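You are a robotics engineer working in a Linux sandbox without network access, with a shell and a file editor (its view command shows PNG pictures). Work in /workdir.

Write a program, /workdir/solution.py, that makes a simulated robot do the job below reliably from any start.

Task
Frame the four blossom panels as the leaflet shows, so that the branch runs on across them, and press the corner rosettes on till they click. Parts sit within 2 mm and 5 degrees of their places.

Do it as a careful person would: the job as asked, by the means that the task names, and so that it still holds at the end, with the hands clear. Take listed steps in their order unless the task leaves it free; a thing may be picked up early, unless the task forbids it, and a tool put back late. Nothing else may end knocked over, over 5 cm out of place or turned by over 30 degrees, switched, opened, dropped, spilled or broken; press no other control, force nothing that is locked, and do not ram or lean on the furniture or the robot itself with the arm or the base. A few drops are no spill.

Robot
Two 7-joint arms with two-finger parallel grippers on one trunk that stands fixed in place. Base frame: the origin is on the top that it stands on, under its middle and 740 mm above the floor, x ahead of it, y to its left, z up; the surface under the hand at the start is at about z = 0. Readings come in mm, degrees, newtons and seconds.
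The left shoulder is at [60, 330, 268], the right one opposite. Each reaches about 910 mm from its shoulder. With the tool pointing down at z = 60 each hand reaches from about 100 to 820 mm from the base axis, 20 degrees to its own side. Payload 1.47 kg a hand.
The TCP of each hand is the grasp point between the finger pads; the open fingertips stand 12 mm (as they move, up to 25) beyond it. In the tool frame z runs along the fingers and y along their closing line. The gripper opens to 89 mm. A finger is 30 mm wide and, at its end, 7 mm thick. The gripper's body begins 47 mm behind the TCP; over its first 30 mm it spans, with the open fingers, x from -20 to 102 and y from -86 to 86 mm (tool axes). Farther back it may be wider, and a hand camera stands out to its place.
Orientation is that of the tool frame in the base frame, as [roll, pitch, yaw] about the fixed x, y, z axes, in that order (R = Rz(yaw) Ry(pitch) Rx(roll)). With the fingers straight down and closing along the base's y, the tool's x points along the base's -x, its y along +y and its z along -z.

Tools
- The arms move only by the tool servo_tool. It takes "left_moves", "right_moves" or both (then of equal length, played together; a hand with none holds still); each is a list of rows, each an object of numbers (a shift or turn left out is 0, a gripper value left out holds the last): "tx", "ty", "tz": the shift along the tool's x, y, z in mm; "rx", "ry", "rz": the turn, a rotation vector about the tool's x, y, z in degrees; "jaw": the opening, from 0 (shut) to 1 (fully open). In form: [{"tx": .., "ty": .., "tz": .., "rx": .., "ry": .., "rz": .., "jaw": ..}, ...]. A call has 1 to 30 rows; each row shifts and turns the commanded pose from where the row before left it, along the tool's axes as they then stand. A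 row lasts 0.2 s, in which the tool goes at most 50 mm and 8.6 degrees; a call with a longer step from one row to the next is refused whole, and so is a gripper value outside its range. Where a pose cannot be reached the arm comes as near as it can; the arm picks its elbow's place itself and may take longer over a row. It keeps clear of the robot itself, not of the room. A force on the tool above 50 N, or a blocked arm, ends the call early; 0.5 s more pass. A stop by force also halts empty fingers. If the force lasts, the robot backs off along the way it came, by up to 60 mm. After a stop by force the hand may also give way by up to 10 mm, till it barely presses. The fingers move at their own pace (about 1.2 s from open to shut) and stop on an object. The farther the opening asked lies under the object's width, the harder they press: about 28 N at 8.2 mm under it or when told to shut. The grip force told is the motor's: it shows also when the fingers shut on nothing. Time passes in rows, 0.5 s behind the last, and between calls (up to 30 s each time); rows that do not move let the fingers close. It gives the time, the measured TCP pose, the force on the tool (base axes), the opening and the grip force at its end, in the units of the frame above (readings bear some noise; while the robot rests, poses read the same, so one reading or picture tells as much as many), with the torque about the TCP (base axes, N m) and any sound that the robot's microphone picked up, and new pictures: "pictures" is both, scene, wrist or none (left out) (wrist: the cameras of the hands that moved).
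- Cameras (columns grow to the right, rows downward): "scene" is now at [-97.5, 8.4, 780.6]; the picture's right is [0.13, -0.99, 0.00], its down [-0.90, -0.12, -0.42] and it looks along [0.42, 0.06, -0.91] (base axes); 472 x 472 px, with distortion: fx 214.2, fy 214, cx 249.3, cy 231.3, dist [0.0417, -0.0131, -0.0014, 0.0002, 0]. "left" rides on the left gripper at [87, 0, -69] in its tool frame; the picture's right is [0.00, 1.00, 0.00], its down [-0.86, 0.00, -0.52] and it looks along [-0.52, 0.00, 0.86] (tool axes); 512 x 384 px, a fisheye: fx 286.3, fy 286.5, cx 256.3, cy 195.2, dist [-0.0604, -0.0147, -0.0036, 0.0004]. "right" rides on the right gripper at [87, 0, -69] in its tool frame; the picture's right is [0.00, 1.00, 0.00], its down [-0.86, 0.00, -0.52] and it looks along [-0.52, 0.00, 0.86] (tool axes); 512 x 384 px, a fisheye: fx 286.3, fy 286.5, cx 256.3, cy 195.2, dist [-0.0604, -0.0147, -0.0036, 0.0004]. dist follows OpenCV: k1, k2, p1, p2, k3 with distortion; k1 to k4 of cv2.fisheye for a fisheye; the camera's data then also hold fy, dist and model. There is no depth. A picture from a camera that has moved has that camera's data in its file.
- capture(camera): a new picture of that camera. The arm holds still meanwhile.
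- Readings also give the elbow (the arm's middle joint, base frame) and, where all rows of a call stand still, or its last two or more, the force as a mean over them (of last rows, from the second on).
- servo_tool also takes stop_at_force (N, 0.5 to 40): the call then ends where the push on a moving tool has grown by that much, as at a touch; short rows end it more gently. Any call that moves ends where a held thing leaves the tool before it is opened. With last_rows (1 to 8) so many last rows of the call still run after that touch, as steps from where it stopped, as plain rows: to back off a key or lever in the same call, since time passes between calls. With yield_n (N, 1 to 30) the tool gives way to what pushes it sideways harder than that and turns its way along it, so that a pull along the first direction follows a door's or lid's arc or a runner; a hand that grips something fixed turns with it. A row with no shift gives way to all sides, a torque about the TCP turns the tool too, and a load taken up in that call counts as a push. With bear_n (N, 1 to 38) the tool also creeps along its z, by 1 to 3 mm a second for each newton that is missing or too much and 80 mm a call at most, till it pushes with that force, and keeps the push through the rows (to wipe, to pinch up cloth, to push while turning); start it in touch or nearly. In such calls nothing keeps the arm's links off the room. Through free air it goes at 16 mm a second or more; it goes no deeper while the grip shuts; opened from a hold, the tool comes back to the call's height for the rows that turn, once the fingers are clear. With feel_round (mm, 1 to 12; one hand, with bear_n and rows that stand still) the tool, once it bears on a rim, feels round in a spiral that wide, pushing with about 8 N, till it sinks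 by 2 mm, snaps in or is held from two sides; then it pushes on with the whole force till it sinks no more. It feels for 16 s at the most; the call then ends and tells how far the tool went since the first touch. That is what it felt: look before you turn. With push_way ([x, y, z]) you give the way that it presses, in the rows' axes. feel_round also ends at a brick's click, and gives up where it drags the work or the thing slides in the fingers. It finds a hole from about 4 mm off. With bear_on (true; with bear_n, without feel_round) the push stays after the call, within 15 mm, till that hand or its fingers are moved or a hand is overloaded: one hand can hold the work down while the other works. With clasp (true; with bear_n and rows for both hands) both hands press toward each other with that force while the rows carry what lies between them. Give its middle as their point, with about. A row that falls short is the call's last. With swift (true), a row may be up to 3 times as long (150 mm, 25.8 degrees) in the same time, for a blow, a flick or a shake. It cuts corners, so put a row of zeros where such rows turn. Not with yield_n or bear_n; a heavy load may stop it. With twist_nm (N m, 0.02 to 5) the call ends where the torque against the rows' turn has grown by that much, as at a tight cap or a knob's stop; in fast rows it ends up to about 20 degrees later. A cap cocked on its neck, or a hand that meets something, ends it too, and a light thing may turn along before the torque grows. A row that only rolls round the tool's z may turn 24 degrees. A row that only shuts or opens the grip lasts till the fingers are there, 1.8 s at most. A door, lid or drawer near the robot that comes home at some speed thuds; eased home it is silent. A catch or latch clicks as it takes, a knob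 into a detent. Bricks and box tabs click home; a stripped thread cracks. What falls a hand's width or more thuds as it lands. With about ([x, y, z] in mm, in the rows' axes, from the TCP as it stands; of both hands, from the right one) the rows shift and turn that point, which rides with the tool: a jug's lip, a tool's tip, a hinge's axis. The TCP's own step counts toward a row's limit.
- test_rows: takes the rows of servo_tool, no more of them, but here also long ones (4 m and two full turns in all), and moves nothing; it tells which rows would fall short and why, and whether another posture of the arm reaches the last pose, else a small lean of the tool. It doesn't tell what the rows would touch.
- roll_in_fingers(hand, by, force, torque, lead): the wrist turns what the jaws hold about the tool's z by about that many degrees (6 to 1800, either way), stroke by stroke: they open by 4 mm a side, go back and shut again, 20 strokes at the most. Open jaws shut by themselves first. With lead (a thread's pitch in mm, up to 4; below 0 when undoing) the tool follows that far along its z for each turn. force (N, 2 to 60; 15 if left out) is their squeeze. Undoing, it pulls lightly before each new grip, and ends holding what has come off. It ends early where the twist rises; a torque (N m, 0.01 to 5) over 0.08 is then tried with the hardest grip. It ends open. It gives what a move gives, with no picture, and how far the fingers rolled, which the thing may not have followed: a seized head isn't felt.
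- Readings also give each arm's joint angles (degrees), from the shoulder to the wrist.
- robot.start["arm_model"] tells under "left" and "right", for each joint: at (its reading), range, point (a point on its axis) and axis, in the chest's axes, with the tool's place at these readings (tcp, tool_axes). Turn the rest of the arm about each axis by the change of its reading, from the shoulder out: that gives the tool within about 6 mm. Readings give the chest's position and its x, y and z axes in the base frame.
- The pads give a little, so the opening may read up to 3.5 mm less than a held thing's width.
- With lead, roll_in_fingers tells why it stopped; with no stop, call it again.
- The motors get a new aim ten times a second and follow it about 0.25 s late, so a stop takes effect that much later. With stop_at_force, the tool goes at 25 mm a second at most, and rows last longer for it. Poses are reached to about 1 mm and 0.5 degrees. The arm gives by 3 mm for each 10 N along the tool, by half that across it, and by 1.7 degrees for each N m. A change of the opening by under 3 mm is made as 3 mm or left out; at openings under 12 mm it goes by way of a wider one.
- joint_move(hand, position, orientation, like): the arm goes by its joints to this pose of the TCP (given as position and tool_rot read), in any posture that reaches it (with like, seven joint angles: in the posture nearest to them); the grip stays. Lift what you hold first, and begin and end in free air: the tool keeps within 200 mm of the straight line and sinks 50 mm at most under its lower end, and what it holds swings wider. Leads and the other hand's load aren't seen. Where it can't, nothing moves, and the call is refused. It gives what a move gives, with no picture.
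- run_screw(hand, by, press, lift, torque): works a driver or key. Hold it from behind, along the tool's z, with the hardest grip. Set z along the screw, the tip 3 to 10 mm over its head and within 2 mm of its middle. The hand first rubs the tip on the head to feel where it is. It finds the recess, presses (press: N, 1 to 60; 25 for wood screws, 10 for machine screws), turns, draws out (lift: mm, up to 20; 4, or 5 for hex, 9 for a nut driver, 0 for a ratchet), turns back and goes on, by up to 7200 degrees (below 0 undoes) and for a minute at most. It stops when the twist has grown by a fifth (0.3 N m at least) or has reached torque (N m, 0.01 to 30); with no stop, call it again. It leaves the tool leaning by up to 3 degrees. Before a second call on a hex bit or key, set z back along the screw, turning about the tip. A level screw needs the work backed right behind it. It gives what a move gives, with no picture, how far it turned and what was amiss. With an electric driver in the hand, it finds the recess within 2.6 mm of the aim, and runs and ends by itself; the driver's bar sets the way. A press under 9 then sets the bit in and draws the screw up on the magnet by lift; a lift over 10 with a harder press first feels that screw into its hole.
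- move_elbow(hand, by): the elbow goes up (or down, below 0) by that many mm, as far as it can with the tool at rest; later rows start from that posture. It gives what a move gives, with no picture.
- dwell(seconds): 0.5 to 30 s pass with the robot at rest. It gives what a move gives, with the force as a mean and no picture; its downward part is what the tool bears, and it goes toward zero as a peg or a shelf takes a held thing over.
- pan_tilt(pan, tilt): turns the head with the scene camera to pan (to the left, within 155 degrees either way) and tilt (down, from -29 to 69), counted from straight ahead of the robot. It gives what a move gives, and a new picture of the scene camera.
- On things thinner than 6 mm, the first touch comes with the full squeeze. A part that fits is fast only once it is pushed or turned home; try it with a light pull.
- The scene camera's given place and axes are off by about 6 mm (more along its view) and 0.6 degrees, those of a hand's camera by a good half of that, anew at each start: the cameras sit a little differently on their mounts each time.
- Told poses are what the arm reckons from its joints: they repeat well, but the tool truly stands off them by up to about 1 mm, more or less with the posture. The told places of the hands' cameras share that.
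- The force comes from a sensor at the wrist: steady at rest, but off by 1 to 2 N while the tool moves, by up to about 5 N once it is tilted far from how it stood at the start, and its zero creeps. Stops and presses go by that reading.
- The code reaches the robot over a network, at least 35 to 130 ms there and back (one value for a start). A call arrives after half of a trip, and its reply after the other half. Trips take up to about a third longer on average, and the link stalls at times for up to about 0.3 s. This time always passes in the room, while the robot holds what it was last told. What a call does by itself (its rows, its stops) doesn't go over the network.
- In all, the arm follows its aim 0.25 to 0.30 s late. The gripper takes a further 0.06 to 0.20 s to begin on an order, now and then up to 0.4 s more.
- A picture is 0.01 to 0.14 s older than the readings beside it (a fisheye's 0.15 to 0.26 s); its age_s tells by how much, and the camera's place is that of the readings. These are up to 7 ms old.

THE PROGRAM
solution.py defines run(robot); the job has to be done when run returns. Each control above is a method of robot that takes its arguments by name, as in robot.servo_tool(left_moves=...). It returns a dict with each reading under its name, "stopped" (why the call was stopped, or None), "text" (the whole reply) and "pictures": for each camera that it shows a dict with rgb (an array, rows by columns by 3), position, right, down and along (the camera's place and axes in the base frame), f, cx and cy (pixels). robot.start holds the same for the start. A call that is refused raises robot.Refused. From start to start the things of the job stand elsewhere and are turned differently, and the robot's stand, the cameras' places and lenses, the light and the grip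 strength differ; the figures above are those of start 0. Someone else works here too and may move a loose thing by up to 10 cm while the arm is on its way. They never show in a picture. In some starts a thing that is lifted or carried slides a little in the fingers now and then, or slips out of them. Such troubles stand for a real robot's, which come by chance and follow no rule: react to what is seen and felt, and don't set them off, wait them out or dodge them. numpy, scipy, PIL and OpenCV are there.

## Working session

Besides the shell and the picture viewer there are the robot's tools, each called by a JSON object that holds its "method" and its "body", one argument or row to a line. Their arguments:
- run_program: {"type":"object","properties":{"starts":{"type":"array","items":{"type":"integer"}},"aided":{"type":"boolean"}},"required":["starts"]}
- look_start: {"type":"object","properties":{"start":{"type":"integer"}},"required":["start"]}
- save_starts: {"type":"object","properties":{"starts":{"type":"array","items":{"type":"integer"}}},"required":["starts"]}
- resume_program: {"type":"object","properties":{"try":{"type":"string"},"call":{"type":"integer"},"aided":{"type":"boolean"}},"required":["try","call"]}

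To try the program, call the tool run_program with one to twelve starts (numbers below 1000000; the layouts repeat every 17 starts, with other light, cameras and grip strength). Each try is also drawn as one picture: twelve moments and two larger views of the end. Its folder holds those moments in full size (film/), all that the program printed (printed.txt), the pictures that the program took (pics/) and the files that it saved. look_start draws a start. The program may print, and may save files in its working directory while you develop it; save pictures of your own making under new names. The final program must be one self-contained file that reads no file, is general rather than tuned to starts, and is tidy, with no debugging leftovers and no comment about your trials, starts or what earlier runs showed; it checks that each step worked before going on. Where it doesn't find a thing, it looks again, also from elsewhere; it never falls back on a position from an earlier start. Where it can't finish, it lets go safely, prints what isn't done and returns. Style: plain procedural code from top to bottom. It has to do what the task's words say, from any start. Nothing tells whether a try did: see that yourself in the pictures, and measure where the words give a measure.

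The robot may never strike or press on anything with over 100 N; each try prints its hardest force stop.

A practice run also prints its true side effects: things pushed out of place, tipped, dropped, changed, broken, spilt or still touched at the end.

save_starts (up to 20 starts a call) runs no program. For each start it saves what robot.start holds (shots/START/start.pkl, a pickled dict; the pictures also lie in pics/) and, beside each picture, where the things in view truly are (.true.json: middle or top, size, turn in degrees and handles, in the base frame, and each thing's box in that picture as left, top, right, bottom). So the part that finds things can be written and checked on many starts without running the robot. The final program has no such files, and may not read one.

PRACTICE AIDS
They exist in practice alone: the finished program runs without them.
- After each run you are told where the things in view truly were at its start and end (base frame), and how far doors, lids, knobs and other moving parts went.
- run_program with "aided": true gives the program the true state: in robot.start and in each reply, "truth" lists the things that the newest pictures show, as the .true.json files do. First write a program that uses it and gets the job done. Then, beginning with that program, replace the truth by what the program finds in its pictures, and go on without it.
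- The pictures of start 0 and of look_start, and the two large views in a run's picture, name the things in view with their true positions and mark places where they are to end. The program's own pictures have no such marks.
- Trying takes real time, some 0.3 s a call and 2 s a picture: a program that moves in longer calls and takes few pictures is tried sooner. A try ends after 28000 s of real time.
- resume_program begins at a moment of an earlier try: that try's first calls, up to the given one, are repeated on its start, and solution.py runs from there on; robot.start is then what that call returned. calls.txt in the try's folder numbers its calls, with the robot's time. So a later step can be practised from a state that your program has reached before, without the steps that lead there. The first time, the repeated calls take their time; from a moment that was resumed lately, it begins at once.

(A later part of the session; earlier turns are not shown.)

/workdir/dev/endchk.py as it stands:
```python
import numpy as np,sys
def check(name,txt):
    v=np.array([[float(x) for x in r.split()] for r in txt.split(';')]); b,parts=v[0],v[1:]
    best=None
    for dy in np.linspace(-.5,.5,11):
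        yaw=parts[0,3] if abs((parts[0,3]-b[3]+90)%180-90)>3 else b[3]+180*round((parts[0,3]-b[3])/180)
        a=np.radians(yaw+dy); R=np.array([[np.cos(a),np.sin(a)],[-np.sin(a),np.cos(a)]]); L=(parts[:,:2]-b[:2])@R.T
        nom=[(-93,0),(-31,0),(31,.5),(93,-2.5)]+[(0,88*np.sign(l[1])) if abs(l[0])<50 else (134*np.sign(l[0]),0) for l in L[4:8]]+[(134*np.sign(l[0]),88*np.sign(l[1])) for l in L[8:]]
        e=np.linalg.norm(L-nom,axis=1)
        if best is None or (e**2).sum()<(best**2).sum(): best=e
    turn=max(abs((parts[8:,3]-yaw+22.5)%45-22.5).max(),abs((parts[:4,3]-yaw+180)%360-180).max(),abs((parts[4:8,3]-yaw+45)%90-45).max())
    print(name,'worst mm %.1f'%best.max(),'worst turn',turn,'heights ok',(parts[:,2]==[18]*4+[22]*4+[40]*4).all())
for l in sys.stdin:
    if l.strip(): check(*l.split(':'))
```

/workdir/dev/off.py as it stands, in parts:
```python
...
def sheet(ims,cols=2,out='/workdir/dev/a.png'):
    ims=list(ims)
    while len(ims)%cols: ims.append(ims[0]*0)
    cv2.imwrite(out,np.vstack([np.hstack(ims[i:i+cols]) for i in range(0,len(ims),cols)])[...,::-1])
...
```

View /workdir/runs/080_start276/film.png

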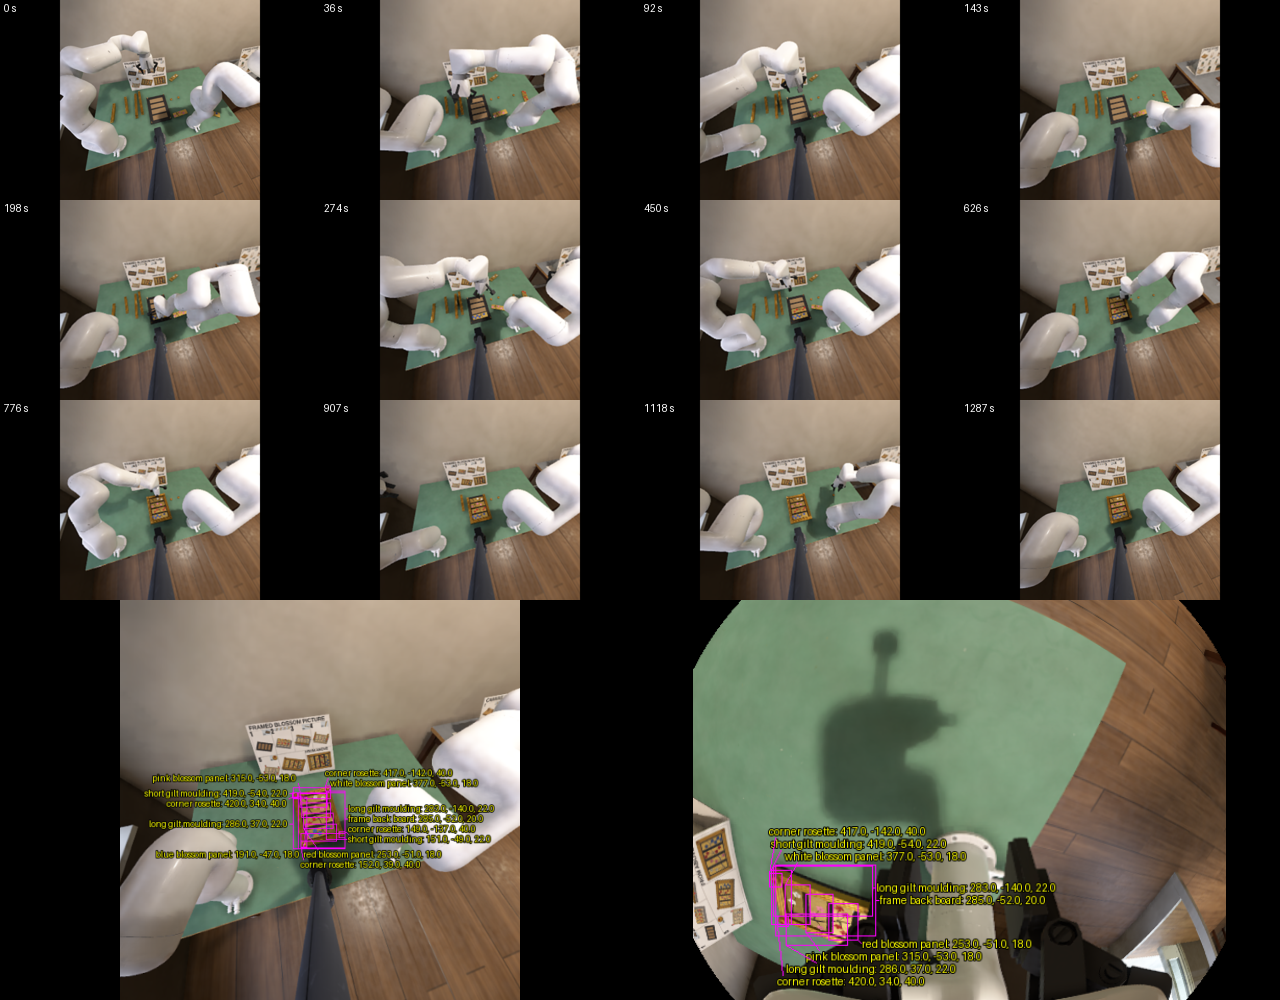

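{"method": "run_program", "body": {
  "starts": [282,283,284,285,286,287,288,289,290,291,292,293]
}}

```text
start 282: the program ran to its end; ended at 1200 s after 858 calls; force stops 0; side effects: none; picture: runs/081_start282/film.png
truly, at the start (base frame, mm): frame back board middle [449.0, 140.0, 20.0], turned -140.0 degrees; white blossom panel middle [203.0, -307.0, 9.0], turned -62.0 degrees; pink blossom panel middle [256.0, -100.0, 9.0], turned -42.0 degrees; red blossom panel middle [438.0, -137.0, 9.0], turned -144.0 degrees; blue blossom panel middle [240.0, 326.0, 9.0], turned 162.0 degrees; long gilt moulding middle [556.0, 303.0, 10.0], turned -49.0 degrees; short gilt moulding middle [726.0, 483.0, 10.0], turned 153.0 degrees; long gilt moulding middle [598.0, 355.0, 10.0], turned -42.0 degrees; short gilt moulding middle [647.0, 436.0, 10.0], turned -54.0 degrees; corner rosette middle [195.0, 193.0, 8.0], turned 139.0 degrees; corner rosette middle [193.0, -53.0, 8.0], turned -13.0 degrees; corner rosette middle [139.0, 72.0, 8.0], turned 21.0 degrees; corner rosette middle [432.0, -234.0, 8.0], turned 90.0 degrees; leaflet middle [705.0, 54.0, 133.0], turned -131.0 degrees
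truly, at the end (base frame, mm): frame back board middle [450.0, 140.0, 20.0], turned -140.0 degrees; white blossom panel middle [521.0, 200.0, 18.0], turned -140.0 degrees; pink blossom panel middle [473.0, 159.0, 18.0], turned -140.0 degrees; red blossom panel middle [427.0, 119.0, 18.0], turned -140.0 degrees; blue blossom panel middle [377.0, 82.0, 18.0], turned -140.0 degrees; long gilt moulding middle [393.0, 207.0, 22.0], turned 40.0 degrees; short gilt moulding middle [552.0, 226.0, 22.0], turned 130.0 degrees; long gilt moulding middle [506.0, 72.0, 22.0], turned 40.0 degrees; short gilt moulding middle [347.0, 53.0, 22.0], turned -50.0 degrees; corner rosette middle [495.0, 294.0, 40.0], turned -142.0 degrees; corner rosette middle [291.0, 121.0, 40.0], turned -4.0 degrees; corner rosette middle [609.0, 159.0, 40.0], turned 129.0 degrees; corner rosette middle [404.0, -14.0, 40.0], turned 86.0 degrees
Trouble: the panel does not sit in the fingers as it should
Trouble: the panel does not sit in the fingers as it should
Trouble: the panel does not sit in the fingers as it should

start 283: the program ran to its end; ended at 826 s after 592 calls; force stops 0; side effects: none; picture: runs/081_start283/film.png
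truly, at the start (base frame, mm): frame back board middle [330.0, -33.0, 20.0], turned -93.0 degrees; white blossom panel middle [472.0, -386.0, 9.0], turned -98.0 degrees; pink blossom panel middle [100.0, -189.0, 9.0], turned 105.0 degrees; red blossom panel middle [381.0, -273.0, 9.0], turned -83.0 degrees; blue blossom panel middle [195.0, -329.0, 9.0], turned -66.0 degrees; long gilt moulding middle [340.0, 150.0, 10.0], turned 0.0 degrees; short gilt moulding middle [343.0, 260.0, 10.0], turned 0.0 degrees; long gilt moulding middle [341.0, 205.0, 10.0], turned 5.0 degrees; short gilt moulding middle [139.0, 351.0, 10.0], turned 87.0 degrees; corner rosette middle [393.0, -490.0, 8.0], turned 53.0 degrees; corner rosette middle [306.0, -396.0, 8.0], turned 119.0 degrees; corner rosette middle [625.0, -423.0, 8.0], turned -172.0 degrees; corner rosette middle [530.0, -289.0, 8.0], turned -41.0 degrees; leaflet middle [610.0, -34.0, 133.0], turned -88.0 degrees
truly, at the end (base frame, mm): frame back board middle [330.0, -34.0, 20.0], turned -92.0 degrees; white blossom panel middle [334.0, 59.0, 18.0], turned -93.0 degrees; pink blossom panel middle [331.0, -3.0, 18.0], turned -92.0 degrees; red blossom panel middle [329.0, -64.0, 18.0], turned -92.0 degrees; blue blossom panel middle [324.0, -127.0, 18.0], turned -92.0 degrees; long gilt moulding middle [242.0, -30.0, 22.0], turned 88.0 degrees; short gilt moulding middle [325.0, -168.0, 22.0], turned -2.0 degrees; long gilt moulding middle [419.0, -37.0, 22.0], turned 88.0 degrees; short gilt moulding middle [336.0, 100.0, 22.0], turned 178.0 degrees; corner rosette middle [424.0, 96.0, 40.0], turned 133.0 degrees; corner rosette middle [248.0, 104.0, 40.0], turned 178.0 degrees; corner rosette middle [237.0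, -164.0, 40.0], turned 132.0 degrees; corner rosette middle [413.0, -171.0, 40.0], turned 41.0 degrees

start 284: the program ran to its end; ended at 1194 s after 804 calls; force stops 0; side effects: none; picture: runs/081_start284/film.png
truly, at the start (base frame, mm): frame back board middle [266.0, 99.0, 20.0], turned 32.0 degrees; white blossom panel middle [597.0, -146.0, 9.0], turned 119.0 degrees; pink blossom panel middle [333.0, -168.0, 9.0], turned -139.0 degrees; red blossom panel middle [541.0, -361.0, 9.0], turned 13.0 degrees; blue blossom panel middle [284.0, -416.0, 9.0], turned 108.0 degrees; long gilt moulding middle [391.0, 296.0, 10.0], turned 3.0 degrees; short gilt moulding middle [357.0, 429.0, 10.0], turned -3.0 degrees; long gilt moulding middle [395.0, 365.0, 10.0], turned 5.0 degrees; short gilt moulding middle [394.0, 571.0, 10.0], turned -108.0 degrees; corner rosette middle [532.0, -32.0, 8.0], turned 167.0 degrees; corner rosette middle [174.0, -169.0, 8.0], turned 6.0 degrees; corner rosette middle [365.0, -322.0, 8.0], turned -50.0 degrees; corner rosette middle [287.0, -289.0, 8.0], turned -18.0 degrees; leaflet middle [661.0, 148.0, 133.0], turned -90.0 degrees
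truly, at the end (base frame, mm): frame back board middle [264.0, 99.0, 20.0], turned 32.0 degrees; white blossom panel middle [342.0, 149.0, 18.0], turned -148.0 degrees; pink blossom panel middle [290.0, 116.0, 18.0], turned -148.0 degrees; red blossom panel middle [237.0, 82.0, 18.0], turned -148.0 degrees; blue blossom panel middle [184.0, 51.0, 18.0], turned -148.0 degrees; long gilt moulding middle [312.0, 24.0, 22.0], turned 32.0 degrees; short gilt moulding middle [377.0, 171.0, 22.0], turned -58.0 degrees; long gilt moulding middle [217.0, 173.0, 22.0], turned 33.0 degrees; short gilt moulding middle [151.0, 27.0, 22.0], turned 122.0 degrees; corner rosette middle [198.0, -47.0, 40.0], turned -103.0 degrees; corner rosette middle [424.0, 96.0, 40.0], turned 33.0 degrees; corner rosette middle [104.0, 101.0, 40.0], turned 122.0 degrees; corner rosette middle [330.0, 245.0, 40.0], turned -13.0 degrees
Trouble: stopped in row 8 (left hand): the held thing left the tool; the commanded pose is now the measured one
Trouble: stopped in row 4 (left hand): the held thing left the tool; the commanded pose is now the measured one
Trouble: the rosette is not where it was

start 285: the program ran to its end; ended at 897 s after 641 calls; force stops 0; side effects: none; picture: runs/081_start285/film.png
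truly, at the start (base frame, mm): frame back board middle [367.0, 66.0, 20.0], turned 79.0 degrees; white blossom panel middle [348.0, -322.0, 9.0], turned -151.0 degrees; pink blossom panel middle [150.0, 36.0, 9.0], turned -156.0 degrees; red blossom panel middle [414.0, -192.0, 9.0], turned 96.0 degrees; blue blossom panel middle [184.0, -204.0, 9.0], turned -73.0 degrees; long gilt moulding middle [280.0, 470.0, 10.0], turned -168.0 degrees; short gilt moulding middle [330.0, 316.0, 10.0], turned 0.0 degrees; long gilt moulding middle [319.0, 269.0, 10.0], turned 3.0 degrees; short gilt moulding middle [265.0, 389.0, 10.0], turned -176.0 degrees; corner rosette middle [244.0, -365.0, 8.0], turned -44.0 degrees; corner rosette middle [528.0, -373.0, 8.0], turned 68.0 degrees; corner rosette middle [153.0, -76.0, 8.0], turned -15.0 degrees; corner rosette middle [332.0, -497.0, 8.0], turned 125.0 degrees; leaflet middle [607.0, 7.0, 133.0], turned -90.0 degrees
truly, at the end (base frame, mm): frame back board middle [368.0, 65.0, 20.0], turned 79.0 degrees; white blossom panel middle [386.0, 157.0, 18.0], turned -101.0 degrees; pink blossom panel middle [374.0, 95.0, 18.0], turned -101.0 degrees; red blossom panel middle [362.0, 35.0, 18.0], turned -101.0 degrees; blue blossom panel middle [348.0, -25.0, 18.0], turned -101.0 degrees; long gilt moulding middle [455.0, 48.0, 22.0], turned 79.0 degrees; short gilt moulding middle [343.0, -67.0, 22.0], turned -11.0 degrees; long gilt moulding middle [281.0, 83.0, 22.0], turned -101.0 degrees; short gilt moulding middle [394.0, 197.0, 22.0], turned 169.0 degrees; corner rosette middle [480.0, 180.0, 40.0], turned 79.0 degrees; corner rosette middle [308.0, 214.0, 40.0], turned 124.0 degrees; corner rosette middle [256.0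, -49.0, 40.0], turned -10.0 degrees; corner rosette middle [429.0, -83.0, 40.0], turned 169.0 degrees
Trouble: stopped in row 11 (right hand): the held thing left the tool; the commanded pose is now the measured one

start 286: the program ran to its end; ended at 1065 s after 773 calls; force stops 0; side effects: none; picture: runs/081_start286/film.png
truly, at the start (base frame, mm): frame back board middle [357.0, 242.0, 20.0], turned 116.0 degrees; white blossom panel middle [211.0, -124.0, 9.0], turned -158.0 degrees; pink blossom panel middle [245.0, 39.0, 9.0], turned -139.0 degrees; red blossom panel middle [377.0, -127.0, 9.0], turned 31.0 degrees; blue blossom panel middle [76.0, 140.0, 9.0], turned -23.0 degrees; long gilt moulding middle [578.0, 284.0, 10.0], turned -50.0 degrees; short gilt moulding middle [761.0, 499.0, 10.0], turned -73.0 degrees; long gilt moulding middle [558.0, 400.0, 10.0], turned 142.0 degrees; short gilt moulding middle [700.0, 376.0, 10.0], turned -57.0 degrees; corner rosette middle [302.0, -291.0, 8.0], turned 56.0 degrees; corner rosette middle [45.0, -125.0, 8.0], turned 105.0 degrees; corner rosette middle [76.0, -53.0, 8.0], turned -77.0 degrees; corner rosette middle [137.0, -2.0, 8.0], turned 173.0 degrees; leaflet middle [650.0, -13.0, 133.0], turned -135.0 degrees
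truly, at the end (base frame, mm): frame back board middle [357.0, 243.0, 20.0], turned 116.0 degrees; white blossom panel middle [317.0, 326.0, 18.0], turned -64.0 degrees; pink blossom panel middle [344.0, 270.0, 18.0], turned -64.0 degrees; red blossom panel middle [371.0, 215.0, 18.0], turned -64.0 degrees; blue blossom panel middle [395.0, 158.0, 18.0], turned -64.0 degrees; long gilt moulding middle [436.0, 281.0, 22.0], turned -64.0 degrees; short gilt moulding middle [415.0, 122.0, 22.0], turned 26.0 degrees; long gilt moulding middle [278.0, 204.0, 22.0], turned 116.0 degrees; short gilt moulding middle [298.0, 363.0, 22.0], turned 26.0 degrees; corner rosette middle [336.0, 84.0, 40.0], turned 160.0 degrees; corner rosette middle [377.0, 402.0, 40.0], turned -154.0 degrees; corner rosette middle [219.0, 325.0, 40.0], turned 163.0 degrees; corner rosette middle [495.0, 161.0, 40.0], turned 161.0 degrees
Trouble: no panel found that a hand can take
Trouble: the fingers missed the short
Trouble: the fingers missed the rosette

start 287: the program ran to its end; ended at 765 s after 561 calls; force stops 0; side effects: none; picture: runs/081_start287/film.png
truly, at the start (base frame, mm): frame back board middle [341.0, -5.0, 20.0], turned 95.0 degrees; white blossom panel middle [531.0, -380.0, 9.0], turned -176.0 degrees; pink blossom panel middle [391.0, -473.0, 9.0], turned 73.0 degrees; red blossom panel middle [502.0, -66.0, 9.0], turned 9.0 degrees; blue blossom panel middle [353.0, -299.0, 9.0], turned -63.0 degrees; long gilt moulding middle [351.0, 207.0, 10.0], turned 3.0 degrees; short gilt moulding middle [397.0, 327.0, 10.0], turned 0.0 degrees; long gilt moulding middle [400.0, 274.0, 10.0], turned 0.0 degrees; short gilt moulding middle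 [366.0, 390.0, 10.0], turned 178.0 degrees; corner rosette middle [232.0, -442.0, 8.0], turned 106.0 degrees; corner rosette middle [129.0, -18.0, 8.0], turned 51.0 degrees; corner rosette middle [529.0, -233.0, 8.0], turned -69.0 degrees; corner rosette middle [478.0, -194.0, 8.0], turned -89.0 degrees; leaflet middle [667.0, 84.0, 133.0], turned -91.0 degrees
truly, at the end (base frame, mm): frame back board middle [340.0, -5.0, 20.0], turned 95.0 degrees; white blossom panel middle [332.0, 88.0, 18.0], turned -85.0 degrees; pink blossom panel middle [338.0, 27.0, 18.0], turned -85.0 degrees; red blossom panel middle [343.0, -36.0, 18.0], turned -85.0 degrees; blue blossom panel middle [345.0, -97.0, 18.0], turned -85.0 degrees; long gilt moulding middle [252.0, -13.0, 22.0], turned -85.0 degrees; short gilt moulding middle [329.0, 129.0, 22.0], turned 5.0 degrees; long gilt moulding middle [428.0, 3.0, 22.0], turned -85.0 degrees; short gilt moulding middle [351.0, -138.0, 22.0], turned -175.0 degrees; corner rosette middle [416.0, 136.0, 40.0], turned 139.0 degrees; corner rosette middle [264.0, -146.0, 40.0], turned 51.0 degrees; corner rosette middle [241.0, 121.0, 40.0], turned 5.0 degrees; corner rosette middle [439.0, -131.0, 40.0], turned -85.0 degrees

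start 288: the program ran to its end; ended at 826 s after 611 calls; force stops 0; side effects: none; picture: runs/081_start288/film.png
truly, at the start (base frame, mm): frame back board middle [276.0, 19.0, 20.0], turned -12.0 degrees; white blossom panel middle [482.0, -297.0, 9.0], turned 94.0 degrees; pink blossom panel middle [210.0, -188.0, 9.0], turned -89.0 degrees; red blossom panel middle [616.0, -153.0, 9.0], turned 79.0 degrees; blue blossom panel middle [248.0, -408.0, 9.0], turned -166.0 degrees; long gilt moulding middle [397.0, 197.0, 10.0], turned 174.0 degrees; short gilt moulding middle [423.0, 337.0, 10.0], turned 3.0 degrees; long gilt moulding middle [399.0, 262.0, 10.0], turned 2.0 degrees; short gilt moulding middle [379.0, 442.0, 10.0], turned -148.0 degrees; corner rosette middle [405.0, -507.0, 8.0], turned -136.0 degrees; corner rosette middle [370.0, -277.0, 8.0], turned 0.0 degrees; corner rosette middle [380.0, -422.0, 8.0], turned -114.0 degrees; corner rosette middle [555.0, -413.0, 8.0], turned 9.0 degrees; leaflet middle [664.0, 113.0, 133.0], turned -91.0 degrees
truly, at the end (base frame, mm): frame back board middle [275.0, 20.0, 20.0], turned -12.0 degrees; white blossom panel middle [184.0, 39.0, 18.0], turned -12.0 degrees; pink blossom panel middle [245.0, 27.0, 18.0], turned -12.0 degrees; red blossom panel middle [306.0, 14.0, 18.0], turned -12.0 degrees; blue blossom panel middle [365.0, -2.0, 18.0], turned -12.0 degrees; long gilt moulding middle [257.0, -67.0, 22.0], turned 168.0 degrees; short gilt moulding middle [407.0, -8.0, 22.0], turned -102.0 degrees; long gilt moulding middle [294.0, 107.0, 22.0], turned -12.0 degrees; short gilt moulding middle [144.0, 47.0, 22.0], turned -102.0 degrees; corner rosette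 middle [162.0, 134.0, 40.0], turned -58.0 degrees; corner rosette middle [388.0, -94.0, 40.0], turned 33.0 degrees; corner rosette middle [424.0, 79.0, 40.0], turned -57.0 degrees; corner rosette middle [126.0, -39.0, 40.0], turned 33.0 degrees

start 289: the program ran to its end; ended at 785 s after 568 calls; force stops 0; side effects: none; picture: runs/081_start289/film.png
truly, at the start (base frame, mm): frame back board middle [266.0, 78.0, 20.0], turned -93.0 degrees; white blossom panel middle [507.0, -244.0, 9.0], turned -65.0 degrees; pink blossom panel middle [294.0, -148.0, 9.0], turned -101.0 degrees; red blossom panel middle [458.0, 55.0, 9.0], turned -4.0 degrees; blue blossom panel middle [487.0, -407.0, 9.0], turned 150.0 degrees; long gilt moulding middle [302.0, 278.0, 10.0], turned -3.0 degrees; short gilt moulding middle [351.0, 408.0, 10.0], turned 180.0 degrees; long gilt moulding middle [274.0, 360.0, 10.0], turned -3.0 degrees; short gilt moulding middle [339.0, 559.0, 10.0], turned 98.0 degrees; corner rosette middle [270.0, -314.0, 8.0], turned 31.0 degrees; corner rosette middle [63.0, -172.0, 8.0], turned -54.0 degrees; corner rosette middle [159.0, -206.0, 8.0], turned -160.0 degrees; corner rosette middle [331.0, -226.0, 8.0], turned 110.0 degrees; leaflet middle [665.0, 125.0, 133.0], turned -89.0 degrees
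truly, at the end (base frame, mm): frame back board middle [265.0, 78.0, 20.0], turned -93.0 degrees; white blossom panel middle [270.0, 171.0, 18.0], turned -93.0 degrees; pink blossom panel middle [267.0, 109.0, 18.0], turned -93.0 degrees; red blossom panel middle [264.0, 48.0, 18.0], turned -93.0 degrees; blue blossom panel middle [257.0, -14.0, 18.0], turned -93.0 degrees; long gilt moulding middle [353.0, 73.0, 22.0], turned -93.0 degrees; short gilt moulding middle [257.0, -56.0, 22.0], turned 177.0 degrees; long gilt moulding middle [177.0, 83.0, 22.0], turned -93.0 degrees; short gilt moulding middle [272.0, 212.0, 22.0], turned -3.0 degrees; corner rosette middle [346.0, -60.0, 40.0], turned 43.0 degrees; corner rosette middle [184.0, 217.0, 40.0], turned -47.0 degrees; corner rosette middle [360.0, 208.0, 40.0], turned 131.0 degrees; corner rosette middle [170.0, -51.0, 40.0], turned 85.0 degrees

start 290: the program ran to its end; ended at 1139 s after 782 calls; force stops 0; side effects: none; picture: runs/081_start290/film.png
truly, at the start (base frame, mm): frame back board middle [330.0, 150.0, 20.0], turned -90.0 degrees; white blossom panel middle [441.0, -141.0, 9.0], turned 83.0 degrees; pink blossom panel middle [237.0, -82.0, 9.0], turned -61.0 degrees; red blossom panel middle [435.0, -52.0, 9.0], turned 84.0 degrees; blue blossom panel middle [254.0, -214.0, 9.0], turned -94.0 degrees; long gilt moulding middle [302.0, 346.0, 10.0], turned 7.0 degrees; short gilt moulding middle [373.0, 597.0, 10.0], turned -12.0 degrees; long gilt moulding middle [247.0, 443.0, 10.0], turned -13.0 degrees; short gilt moulding middle [308.0, 531.0, 10.0], turned 2.0 degrees; corner rosette middle [572.0, -201.0, 8.0], turned 155.0 degrees; corner rosette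 middle [124.0, 34.0, 8.0], turned -116.0 degrees; corner rosette middle [219.0, -339.0, 8.0], turned 140.0 degrees; corner rosette middle [358.0, -278.0, 8.0], turned 89.0 degrees; leaflet middle [618.0, 207.0, 133.0], turned -91.0 degrees
truly, at the end (base frame, mm): frame back board middle [332.0, 149.0, 20.0], turned -90.0 degrees; white blossom panel middle [332.0, 242.0, 18.0], turned -90.0 degrees; pink blossom panel middle [332.0, 180.0, 18.0], turned -90.0 degrees; red blossom panel middle [333.0, 119.0, 18.0], turned -90.0 degrees; blue blossom panel middle [330.0, 56.0, 18.0], turned -90.0 degrees; long gilt moulding middle [420.0, 150.0, 22.0], turned -90.0 degrees; short gilt moulding middle [332.0, 283.0, 22.0], turned 0.0 degrees; long gilt moulding middle [244.0, 149.0, 22.0], turned -90.0 degrees; short gilt moulding middle [332.0, 15.0, 22.0], turned 0.0 degrees; corner rosette middle [244.0, 283.0, 40.0], turned -179.0 degrees; corner rosette middle [420.0, 283.0, 40.0], turned -89.0 degrees; corner rosette middle [245.0, 15.0, 40.0], turned 46.0 degrees; corner rosette middle [421.0, 15.0, 40.0], turned 89.0 degrees
Trouble: stopped in row 8 (right hand): the held thing left the tool; the commanded pose is now the measured one

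start 291: the program ran to its end; ended at 1134 s after 830 calls; force stops 0; side effects: none; picture: runs/081_start291/film.png
truly, at the start (base frame, mm): frame back board middle [341.0, 110.0, 20.0], turned 26.0 degrees; white blossom panel middle [394.0, -420.0, 9.0], turned -143.0 degrees; pink blossom panel middle [253.0, -101.0, 9.0], turned -87.0 degrees; red blossom panel middle [559.0, -193.0, 9.0], turned 75.0 degrees; blue blossom panel middle [349.0, -191.0, 9.0], turned -100.0 degrees; long gilt moulding middle [338.0, 309.0, 10.0], turned 2.0 degrees; short gilt moulding middle [380.0, 416.0, 10.0], turned 0.0 degrees; long gilt moulding middle [409.0, 369.0, 10.0], turned -1.0 degrees; short gilt moulding middle [409.0, 509.0, 10.0], turned -179.0 degrees; corner rosette middle [224.0, -221.0, 8.0], turned 158.0 degrees; corner rosette middle [360.0, -281.0, 8.0], turned -87.0 degrees; corner rosette middle [139.0, -256.0, 8.0], turned 124.0 degrees; corner rosette middle [526.0, -298.0, 8.0], turned 87.0 degrees; leaflet middle [659.0, 88.0, 133.0], turned -92.0 degrees
truly, at the end (base frame, mm): frame back board middle [341.0, 109.0, 20.0], turned 26.0 degrees; white blossom panel middle [425.0, 150.0, 18.0], turned -154.0 degrees; pink blossom panel middle [369.0, 123.0, 18.0], turned -154.0 degrees; red blossom panel middle [314.0, 96.0, 18.0], turned -154.0 degrees; blue blossom panel middle [256.0, 71.0, 18.0], turned -154.0 degrees; long gilt moulding middle [380.0, 31.0, 22.0], turned 26.0 degrees; short gilt moulding middle [462.0, 168.0, 22.0], turned -64.0 degrees; long gilt moulding middle [303.0, 188.0, 22.0], turned 26.0 degrees; short gilt moulding middle [221.0, 51.0, 22.0], turned 116.0 degrees; corner rosette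 middle [424.0, 247.0, 40.0], turned -154.0 degrees; corner rosette middle [182.0, 130.0, 40.0], turned -19.0 degrees; corner rosette middle [259.0, -29.0, 40.0], turned 117.0 degrees; corner rosette middle [500.0, 88.0, 40.0], turned 116.0 degrees
Trouble: the panel is not where it was
Trouble: stopped in row 6 (left hand): the held thing left the tool; the commanded pose is now the measured one

start 292: the program ran to its end; ended at 943 s after 655 calls; force stops 0; side effects: none; picture: runs/081_start292/film.png
truly, at the start (base frame, mm): frame back board middle [331.0, -13.0, 20.0], turned -14.0 degrees; white blossom panel middle [477.0, -487.0, 9.0], turned -111.0 degrees; pink blossom panel middle [250.0, -224.0, 9.0], turned -62.0 degrees; red blossom panel middle [425.0, -218.0, 9.0], turned 87.0 degrees; blue blossom panel middle [526.0, -329.0, 9.0], turned 129.0 degrees; long gilt moulding middle [341.0, 179.0, 10.0], turned -3.0 degrees; short gilt moulding middle [385.0, 464.0, 10.0], turned -17.0 degrees; long gilt moulding middle [297.0, 254.0, 10.0], turned 8.0 degrees; short gilt moulding middle [394.0, 349.0, 10.0], turned 8.0 degrees; corner rosette middle [282.0, -312.0, 8.0], turned -149.0 degrees; corner rosette middle [408.0, -291.0, 8.0], turned 89.0 degrees; corner rosette middle [600.0, -229.0, 8.0], turned -73.0 degrees; corner rosette middle [349.0, -346.0, 8.0], turned -58.0 degrees; leaflet middle [663.0, 58.0, 133.0], turned -90.0 degrees
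truly, at the end (base frame, mm): frame back board middle [331.0, -12.0, 20.0], turned -14.0 degrees; white blossom panel middle [241.0, 10.0, 18.0], turned -13.0 degrees; pink blossom panel middle [301.0, -5.0, 18.0], turned -14.0 degrees; red blossom panel middle [361.0, -18.0, 18.0], turned -14.0 degrees; blue blossom panel middle [421.0, -36.0, 18.0], turned -14.0 degrees; long gilt moulding middle [310.0, -98.0, 22.0], turned -14.0 degrees; short gilt moulding middle [462.0, -43.0, 22.0], turned -103.0 degrees; long gilt moulding middle [352.0, 74.0, 22.0], turned 166.0 degrees; short gilt moulding middle [201.0, 20.0, 22.0], turned -104.0 degrees; corner rosette middle [180.0, -66.0, 40.0], turned -148.0 degrees; corner rosette middle [482.0, 42.0, 40.0], turned 122.0 degrees; corner rosette middle [221.0, 105.0, 40.0], turned -14.0 degrees; corner rosette middle [441.0, -129.0, 40.0], turned -59.0 degrees
Trouble: stopped in row 5 (right hand): the held thing left the tool; the commanded pose is now the measured one

start 293: the program ran to its end; ended at 888 s after 627 calls; force stops 0; side effects: none; picture: runs/081_start293/film.png
truly, at the start (base frame, mm): frame back board middle [284.0, -49.0, 20.0], turned -1.0 degrees; white blossom panel middle [650.0, -335.0, 9.0], turned -147.0 degrees; pink blossom panel middle [169.0, -242.0, 9.0], turned -176.0 degrees; red blossom panel middle [286.0, -576.0, 9.0], turned -104.0 degrees; blue blossom panel middle [92.0, -539.0, 9.0], turned 147.0 degrees; long gilt moulding middle [401.0, 115.0, 10.0], turned 1.0 degrees; short gilt moulding middle [404.0, 258.0, 10.0], turned 4.0 degrees; long gilt moulding middle [379.0, 164.0, 10.0], turned -2.0 degrees; short gilt moulding middle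 [348.0, 380.0, 10.0], turned -3.0 degrees; corner rosette middle [348.0, -206.0, 8.0], turned -88.0 degrees; corner rosette middle [337.0, -466.0, 8.0], turned -90.0 degrees; corner rosette middle [135.0, -412.0, 8.0], turned 130.0 degrees; corner rosette middle [351.0, -291.0, 8.0], turned 53.0 degrees; leaflet middle [667.0, -20.0, 133.0], turned -92.0 degrees
truly, at the end (base frame, mm): frame back board middle [284.0, -48.0, 20.0], turned -1.0 degrees; white blossom panel middle [377.0, -49.0, 18.0], turned 179.0 degrees; pink blossom panel middle [315.0, -49.0, 18.0], turned 179.0 degrees; red blossom panel middle [253.0, -48.0, 18.0], turned 179.0 degrees; blue blossom panel middle [191.0, -44.0, 18.0], turned 180.0 degrees; long gilt moulding middle [284.0, 40.0, 22.0], turned -1.0 degrees; short gilt moulding middle [418.0, -51.0, 22.0], turned -90.0 degrees; long gilt moulding middle [283.0, -137.0, 22.0], turned -1.0 degrees; short gilt moulding middle [150.0, -47.0, 22.0], turned -91.0 degrees; corner rosette middle [149.0, -135.0, 40.0], turned -92.0 degrees; corner rosette middle [151.0, 41.0, 40.0], turned -1.0 degrees; corner rosette middle [417.0, -138.0, 40.0], turned -134.0 degrees; corner rosette middle [419.0, 38.0, 40.0], turned 90.0 degrees
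```

```bash
cd /workdir && cat > /tmp/e81.txt <<'EOF'
282:450 140 20 -140;521 200 18 -140;473 159 18 -140;427 119 18 -140;377 82 18 -140;393 207 22 40;552 226 22 130;506 72 22 40;347 53 22 -50;495 294 40 -142;291 121 40 -4;609 159 40 129;404 -14 40 86
283:330 -34 20 -92;334 59 18 -93;331 -3 18 -92;329 -64 18 -92;324 -127 18 -92;242 -30 22 88;325 -168 22 -2;419 -37 22 88;336 100 22 178;424 96 40 133;248 104 40 178;237 -164 40 132;413 -171 40 41
284:264 99 20 32;342 149 18 -148;290 116 18 -148;237 82 18 -148;184 51 18 -148;312 24 22 32;377 171 22 -58;217 173 22 33;151 27 22 122;198 -47 40 -103;424 96 40 33;104 101 40 122;330 245 40 -13
285:368 65 20 79;386 157 18 -101;374 95 18 -101;362 35 18 -101;348 -25 18 -101;455 48 22 79;343 -67 22 -11;281 83 22 -101;394 197 22 169;480 180 40 79;308 214 40 124;256 -49 40 -10;429 -83 40 169
286:357 243 20 116;317 326 18 -64;344 270 18 -64;371 215 18 -64;395 158 18 -64;436 281 22 -64;415 122 22 26;278 204 22 116;298 363 22 26;336 84 40 160;377 402 40 -154;219 325 40 163;495 161 40 161
287:340 -5 20 95;332 88 18 -85;338 27 18 -85;343 -36 18 -85;345 -97 18 -85;252 -13 22 -85;329 129 22 5;428 3 22 -85;351 -138 22 -175;416 136 40 139;264 -146 40 51;241 121 40 5;439 -131 40 -85
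288:275 20 20 -12;184 39 18 -12;245 27 18 -12;306 14 18 -12;365 -2 18 -12;257 -67 22 168;407 -8 22 -102;294 107 22 -12;144 47 22 -102;162 134 40 -58;388 -94 40 33;424 79 40 -57;126 -39 40 33
289:265 78 20 -93;270 171 18 -93;267 109 18 -93;264 48 18 -93;257 -14 18 -93;353 73 22 -93;257 -56 22 177;177 83 22 -93;272 212 22 -3;346 -60 40 43;184 217 40 -47;360 208 40 131;170 -51 40 85
290:332 149 20 -90;332 242 18 -90;332 180 18 -90;333 119 18 -90;330 56 18 -90;420 150 22 -90;332 283 22 0;244 149 22 -90;332 15 22 0;244 283 40 -179;420 283 40 -89;245 15 40 46;421 15 40 89
291:341 109 20 26;425 150 18 -154;369 123 18 -154;314 96 18 -154;256 71 18 -154;380 31 22 26;462 168 22 -64;303 188 22 26;221 51 22 116;424 247 40 -154;182 130 40 -19;259 -29 40 117;500 88 40 116
292:331 -12 20 -14;241 10 18 -13;301 -5 18 -14;361 -18 18 -14;421 -36 18 -14;310 -98 22 -14;462 -43 22 -103;352 74 22 166;201 20 22 -104;180 -66 40 -148;482 42 40 122;221 105 40 -14;441 -129 40 -59
293:284 -48 20 -1;377 -49 18 179;315 -49 18 179;253 -48 18 179;191 -44 18 180;284 40 22 -1;418 -51 22 -90;283 -137 22 -1;150 -47 22 -91;149 -135 40 -92;151 41 40 -1;417 -138 40 -134;419 38 40 90
EOF
python3 dev/endchk.py < /tmp/e81.txt
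cat > dev/sheet.py <<'EOF'
import sys,glob,re
from PIL import Image, ImageDraw
run,a,b=sys.argv[1],int(sys.argv[2]),int(sys.argv[3])
fs=sorted(glob.glob(f'/workdir/runs/{run}/pics/*.png'),key=lambda f:int(re.findall(r'(\d+)_\w+\.png',f)[0]))
fs=[f for f in fs if a<=int(re.findall(r'(\d+)_\w+\.png',f)[0])<=b][:36]
W,H=320,240
s=Image.new('RGB',(W*6,H*((len(fs)+5)//6)))
for i,f in enumerate(fs):
    im=Image.open(f).convert('RGB').resize((W,H)); ImageDraw.Draw(im).text((4,4),f.split('/')[-1],fill='yellow'); s.paste(im,(W*(i%6),H*(i//6)))
s.save('/tmp/sheet.png')
EOF
ls runs/081_start282/pics | grep png | sort -n | tr '\n' ' '; python3 dev/sheet.py 081_start282 85 300
```

```text
282 worst mm 1.2 worst turn 2.0 heights ok True
283 worst mm 1.3 worst turn 2.0 heights ok True
284 worst mm 1.1 worst turn 1.0 heights ok True
285 worst mm 1.2 worst turn 1.0 heights ok True
286 worst mm 1.0 worst turn 2.0 heights ok True
287 worst mm 1.3 worst turn 1.0 heights ok True
288 worst mm 1.2 worst turn 1.0 heights ok True
289 worst mm 1.0 worst turn 2.0 heights ok True
290 worst mm 1.1 worst turn 1.0 heights ok True
291 worst mm 1.3 worst turn 1.0 heights ok True
292 worst mm 0.9 worst turn 1.0 heights ok True
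293 worst mm 1.4 worst turn 2.0 heights ok True
000_left.png 000_right.png 000_scene.png 011_left.png 014_left.png 019_left.png 023_left.png 027_left.png 036_right.png 040_right.png 047_right.png 052_right.png 057_right.png 068_left.png 074_left.png 081_left.png 098_right.png 107_right.png 117_right.png 122_right.png 134_left.png 138_left.png 142_left.png 146_left.png 150_left.png 156_right.png 161_right.png 173_right.png 181_right.png 192_right.png 204_left.png 207_left.png 211_left.png 214_left.png 219_left.png 227_right.png 230_right.png 242_left.png 249_left.png 254_left.png 256_left.png 259_left.png 262_left.png 275_right.png 283_right.png 292_right.png 295_right.png 305_left.png 309_left.png 314_left.png 318_left.png 322_left.png 325_left.png 329_left.png 336_right.png 341_right.png 349_right.png 357_right.png 361_right.png 363_right.png 366_right.png 369_right.png 385_right.png 392_right.png 409_right.png 416_right.png 420_right.png 422_right.png 427_right.png 429_right.png 433_right.png 435_right.png 440_right.png 443_right.png 455_right.png 462_right.png 481_right.png 488_right.png 492_right.png 494_right.png 498_right.png 501_right.png 514_left.png 521_left.png 525_left.png 527_left.png 532_left.png 535_left.png 551_left.png 558_left.png 562_left.png 564_left.png 573_left.png 576_left.png 592_left.png 600_left.png 604_left.png 606_left.png 612_left.png 614_left.png 621_left.png 623_left.png 629_left.png 632_left.png 649_left.png 656_left.png 659_left.png 661_left.png 666_left.png 669_left.png 690_right.png 697_right.png 700_right.png 702_right.png 705_right.png 709_right.png 726_right.png 733_right.png 740_right.png 743_right.png 745_right.png 748_right.png 752_right.png 799_left.png 827_left.png 834_left.png 839_left.png 841_left.png 844_left.png 846_left.png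 849_left.png 851_left.png 856_left.png 860_left.png 877_left.png 884_left.png 892_left.png 896_left.png 898_left.png 901_left.png 905_left.png 
```

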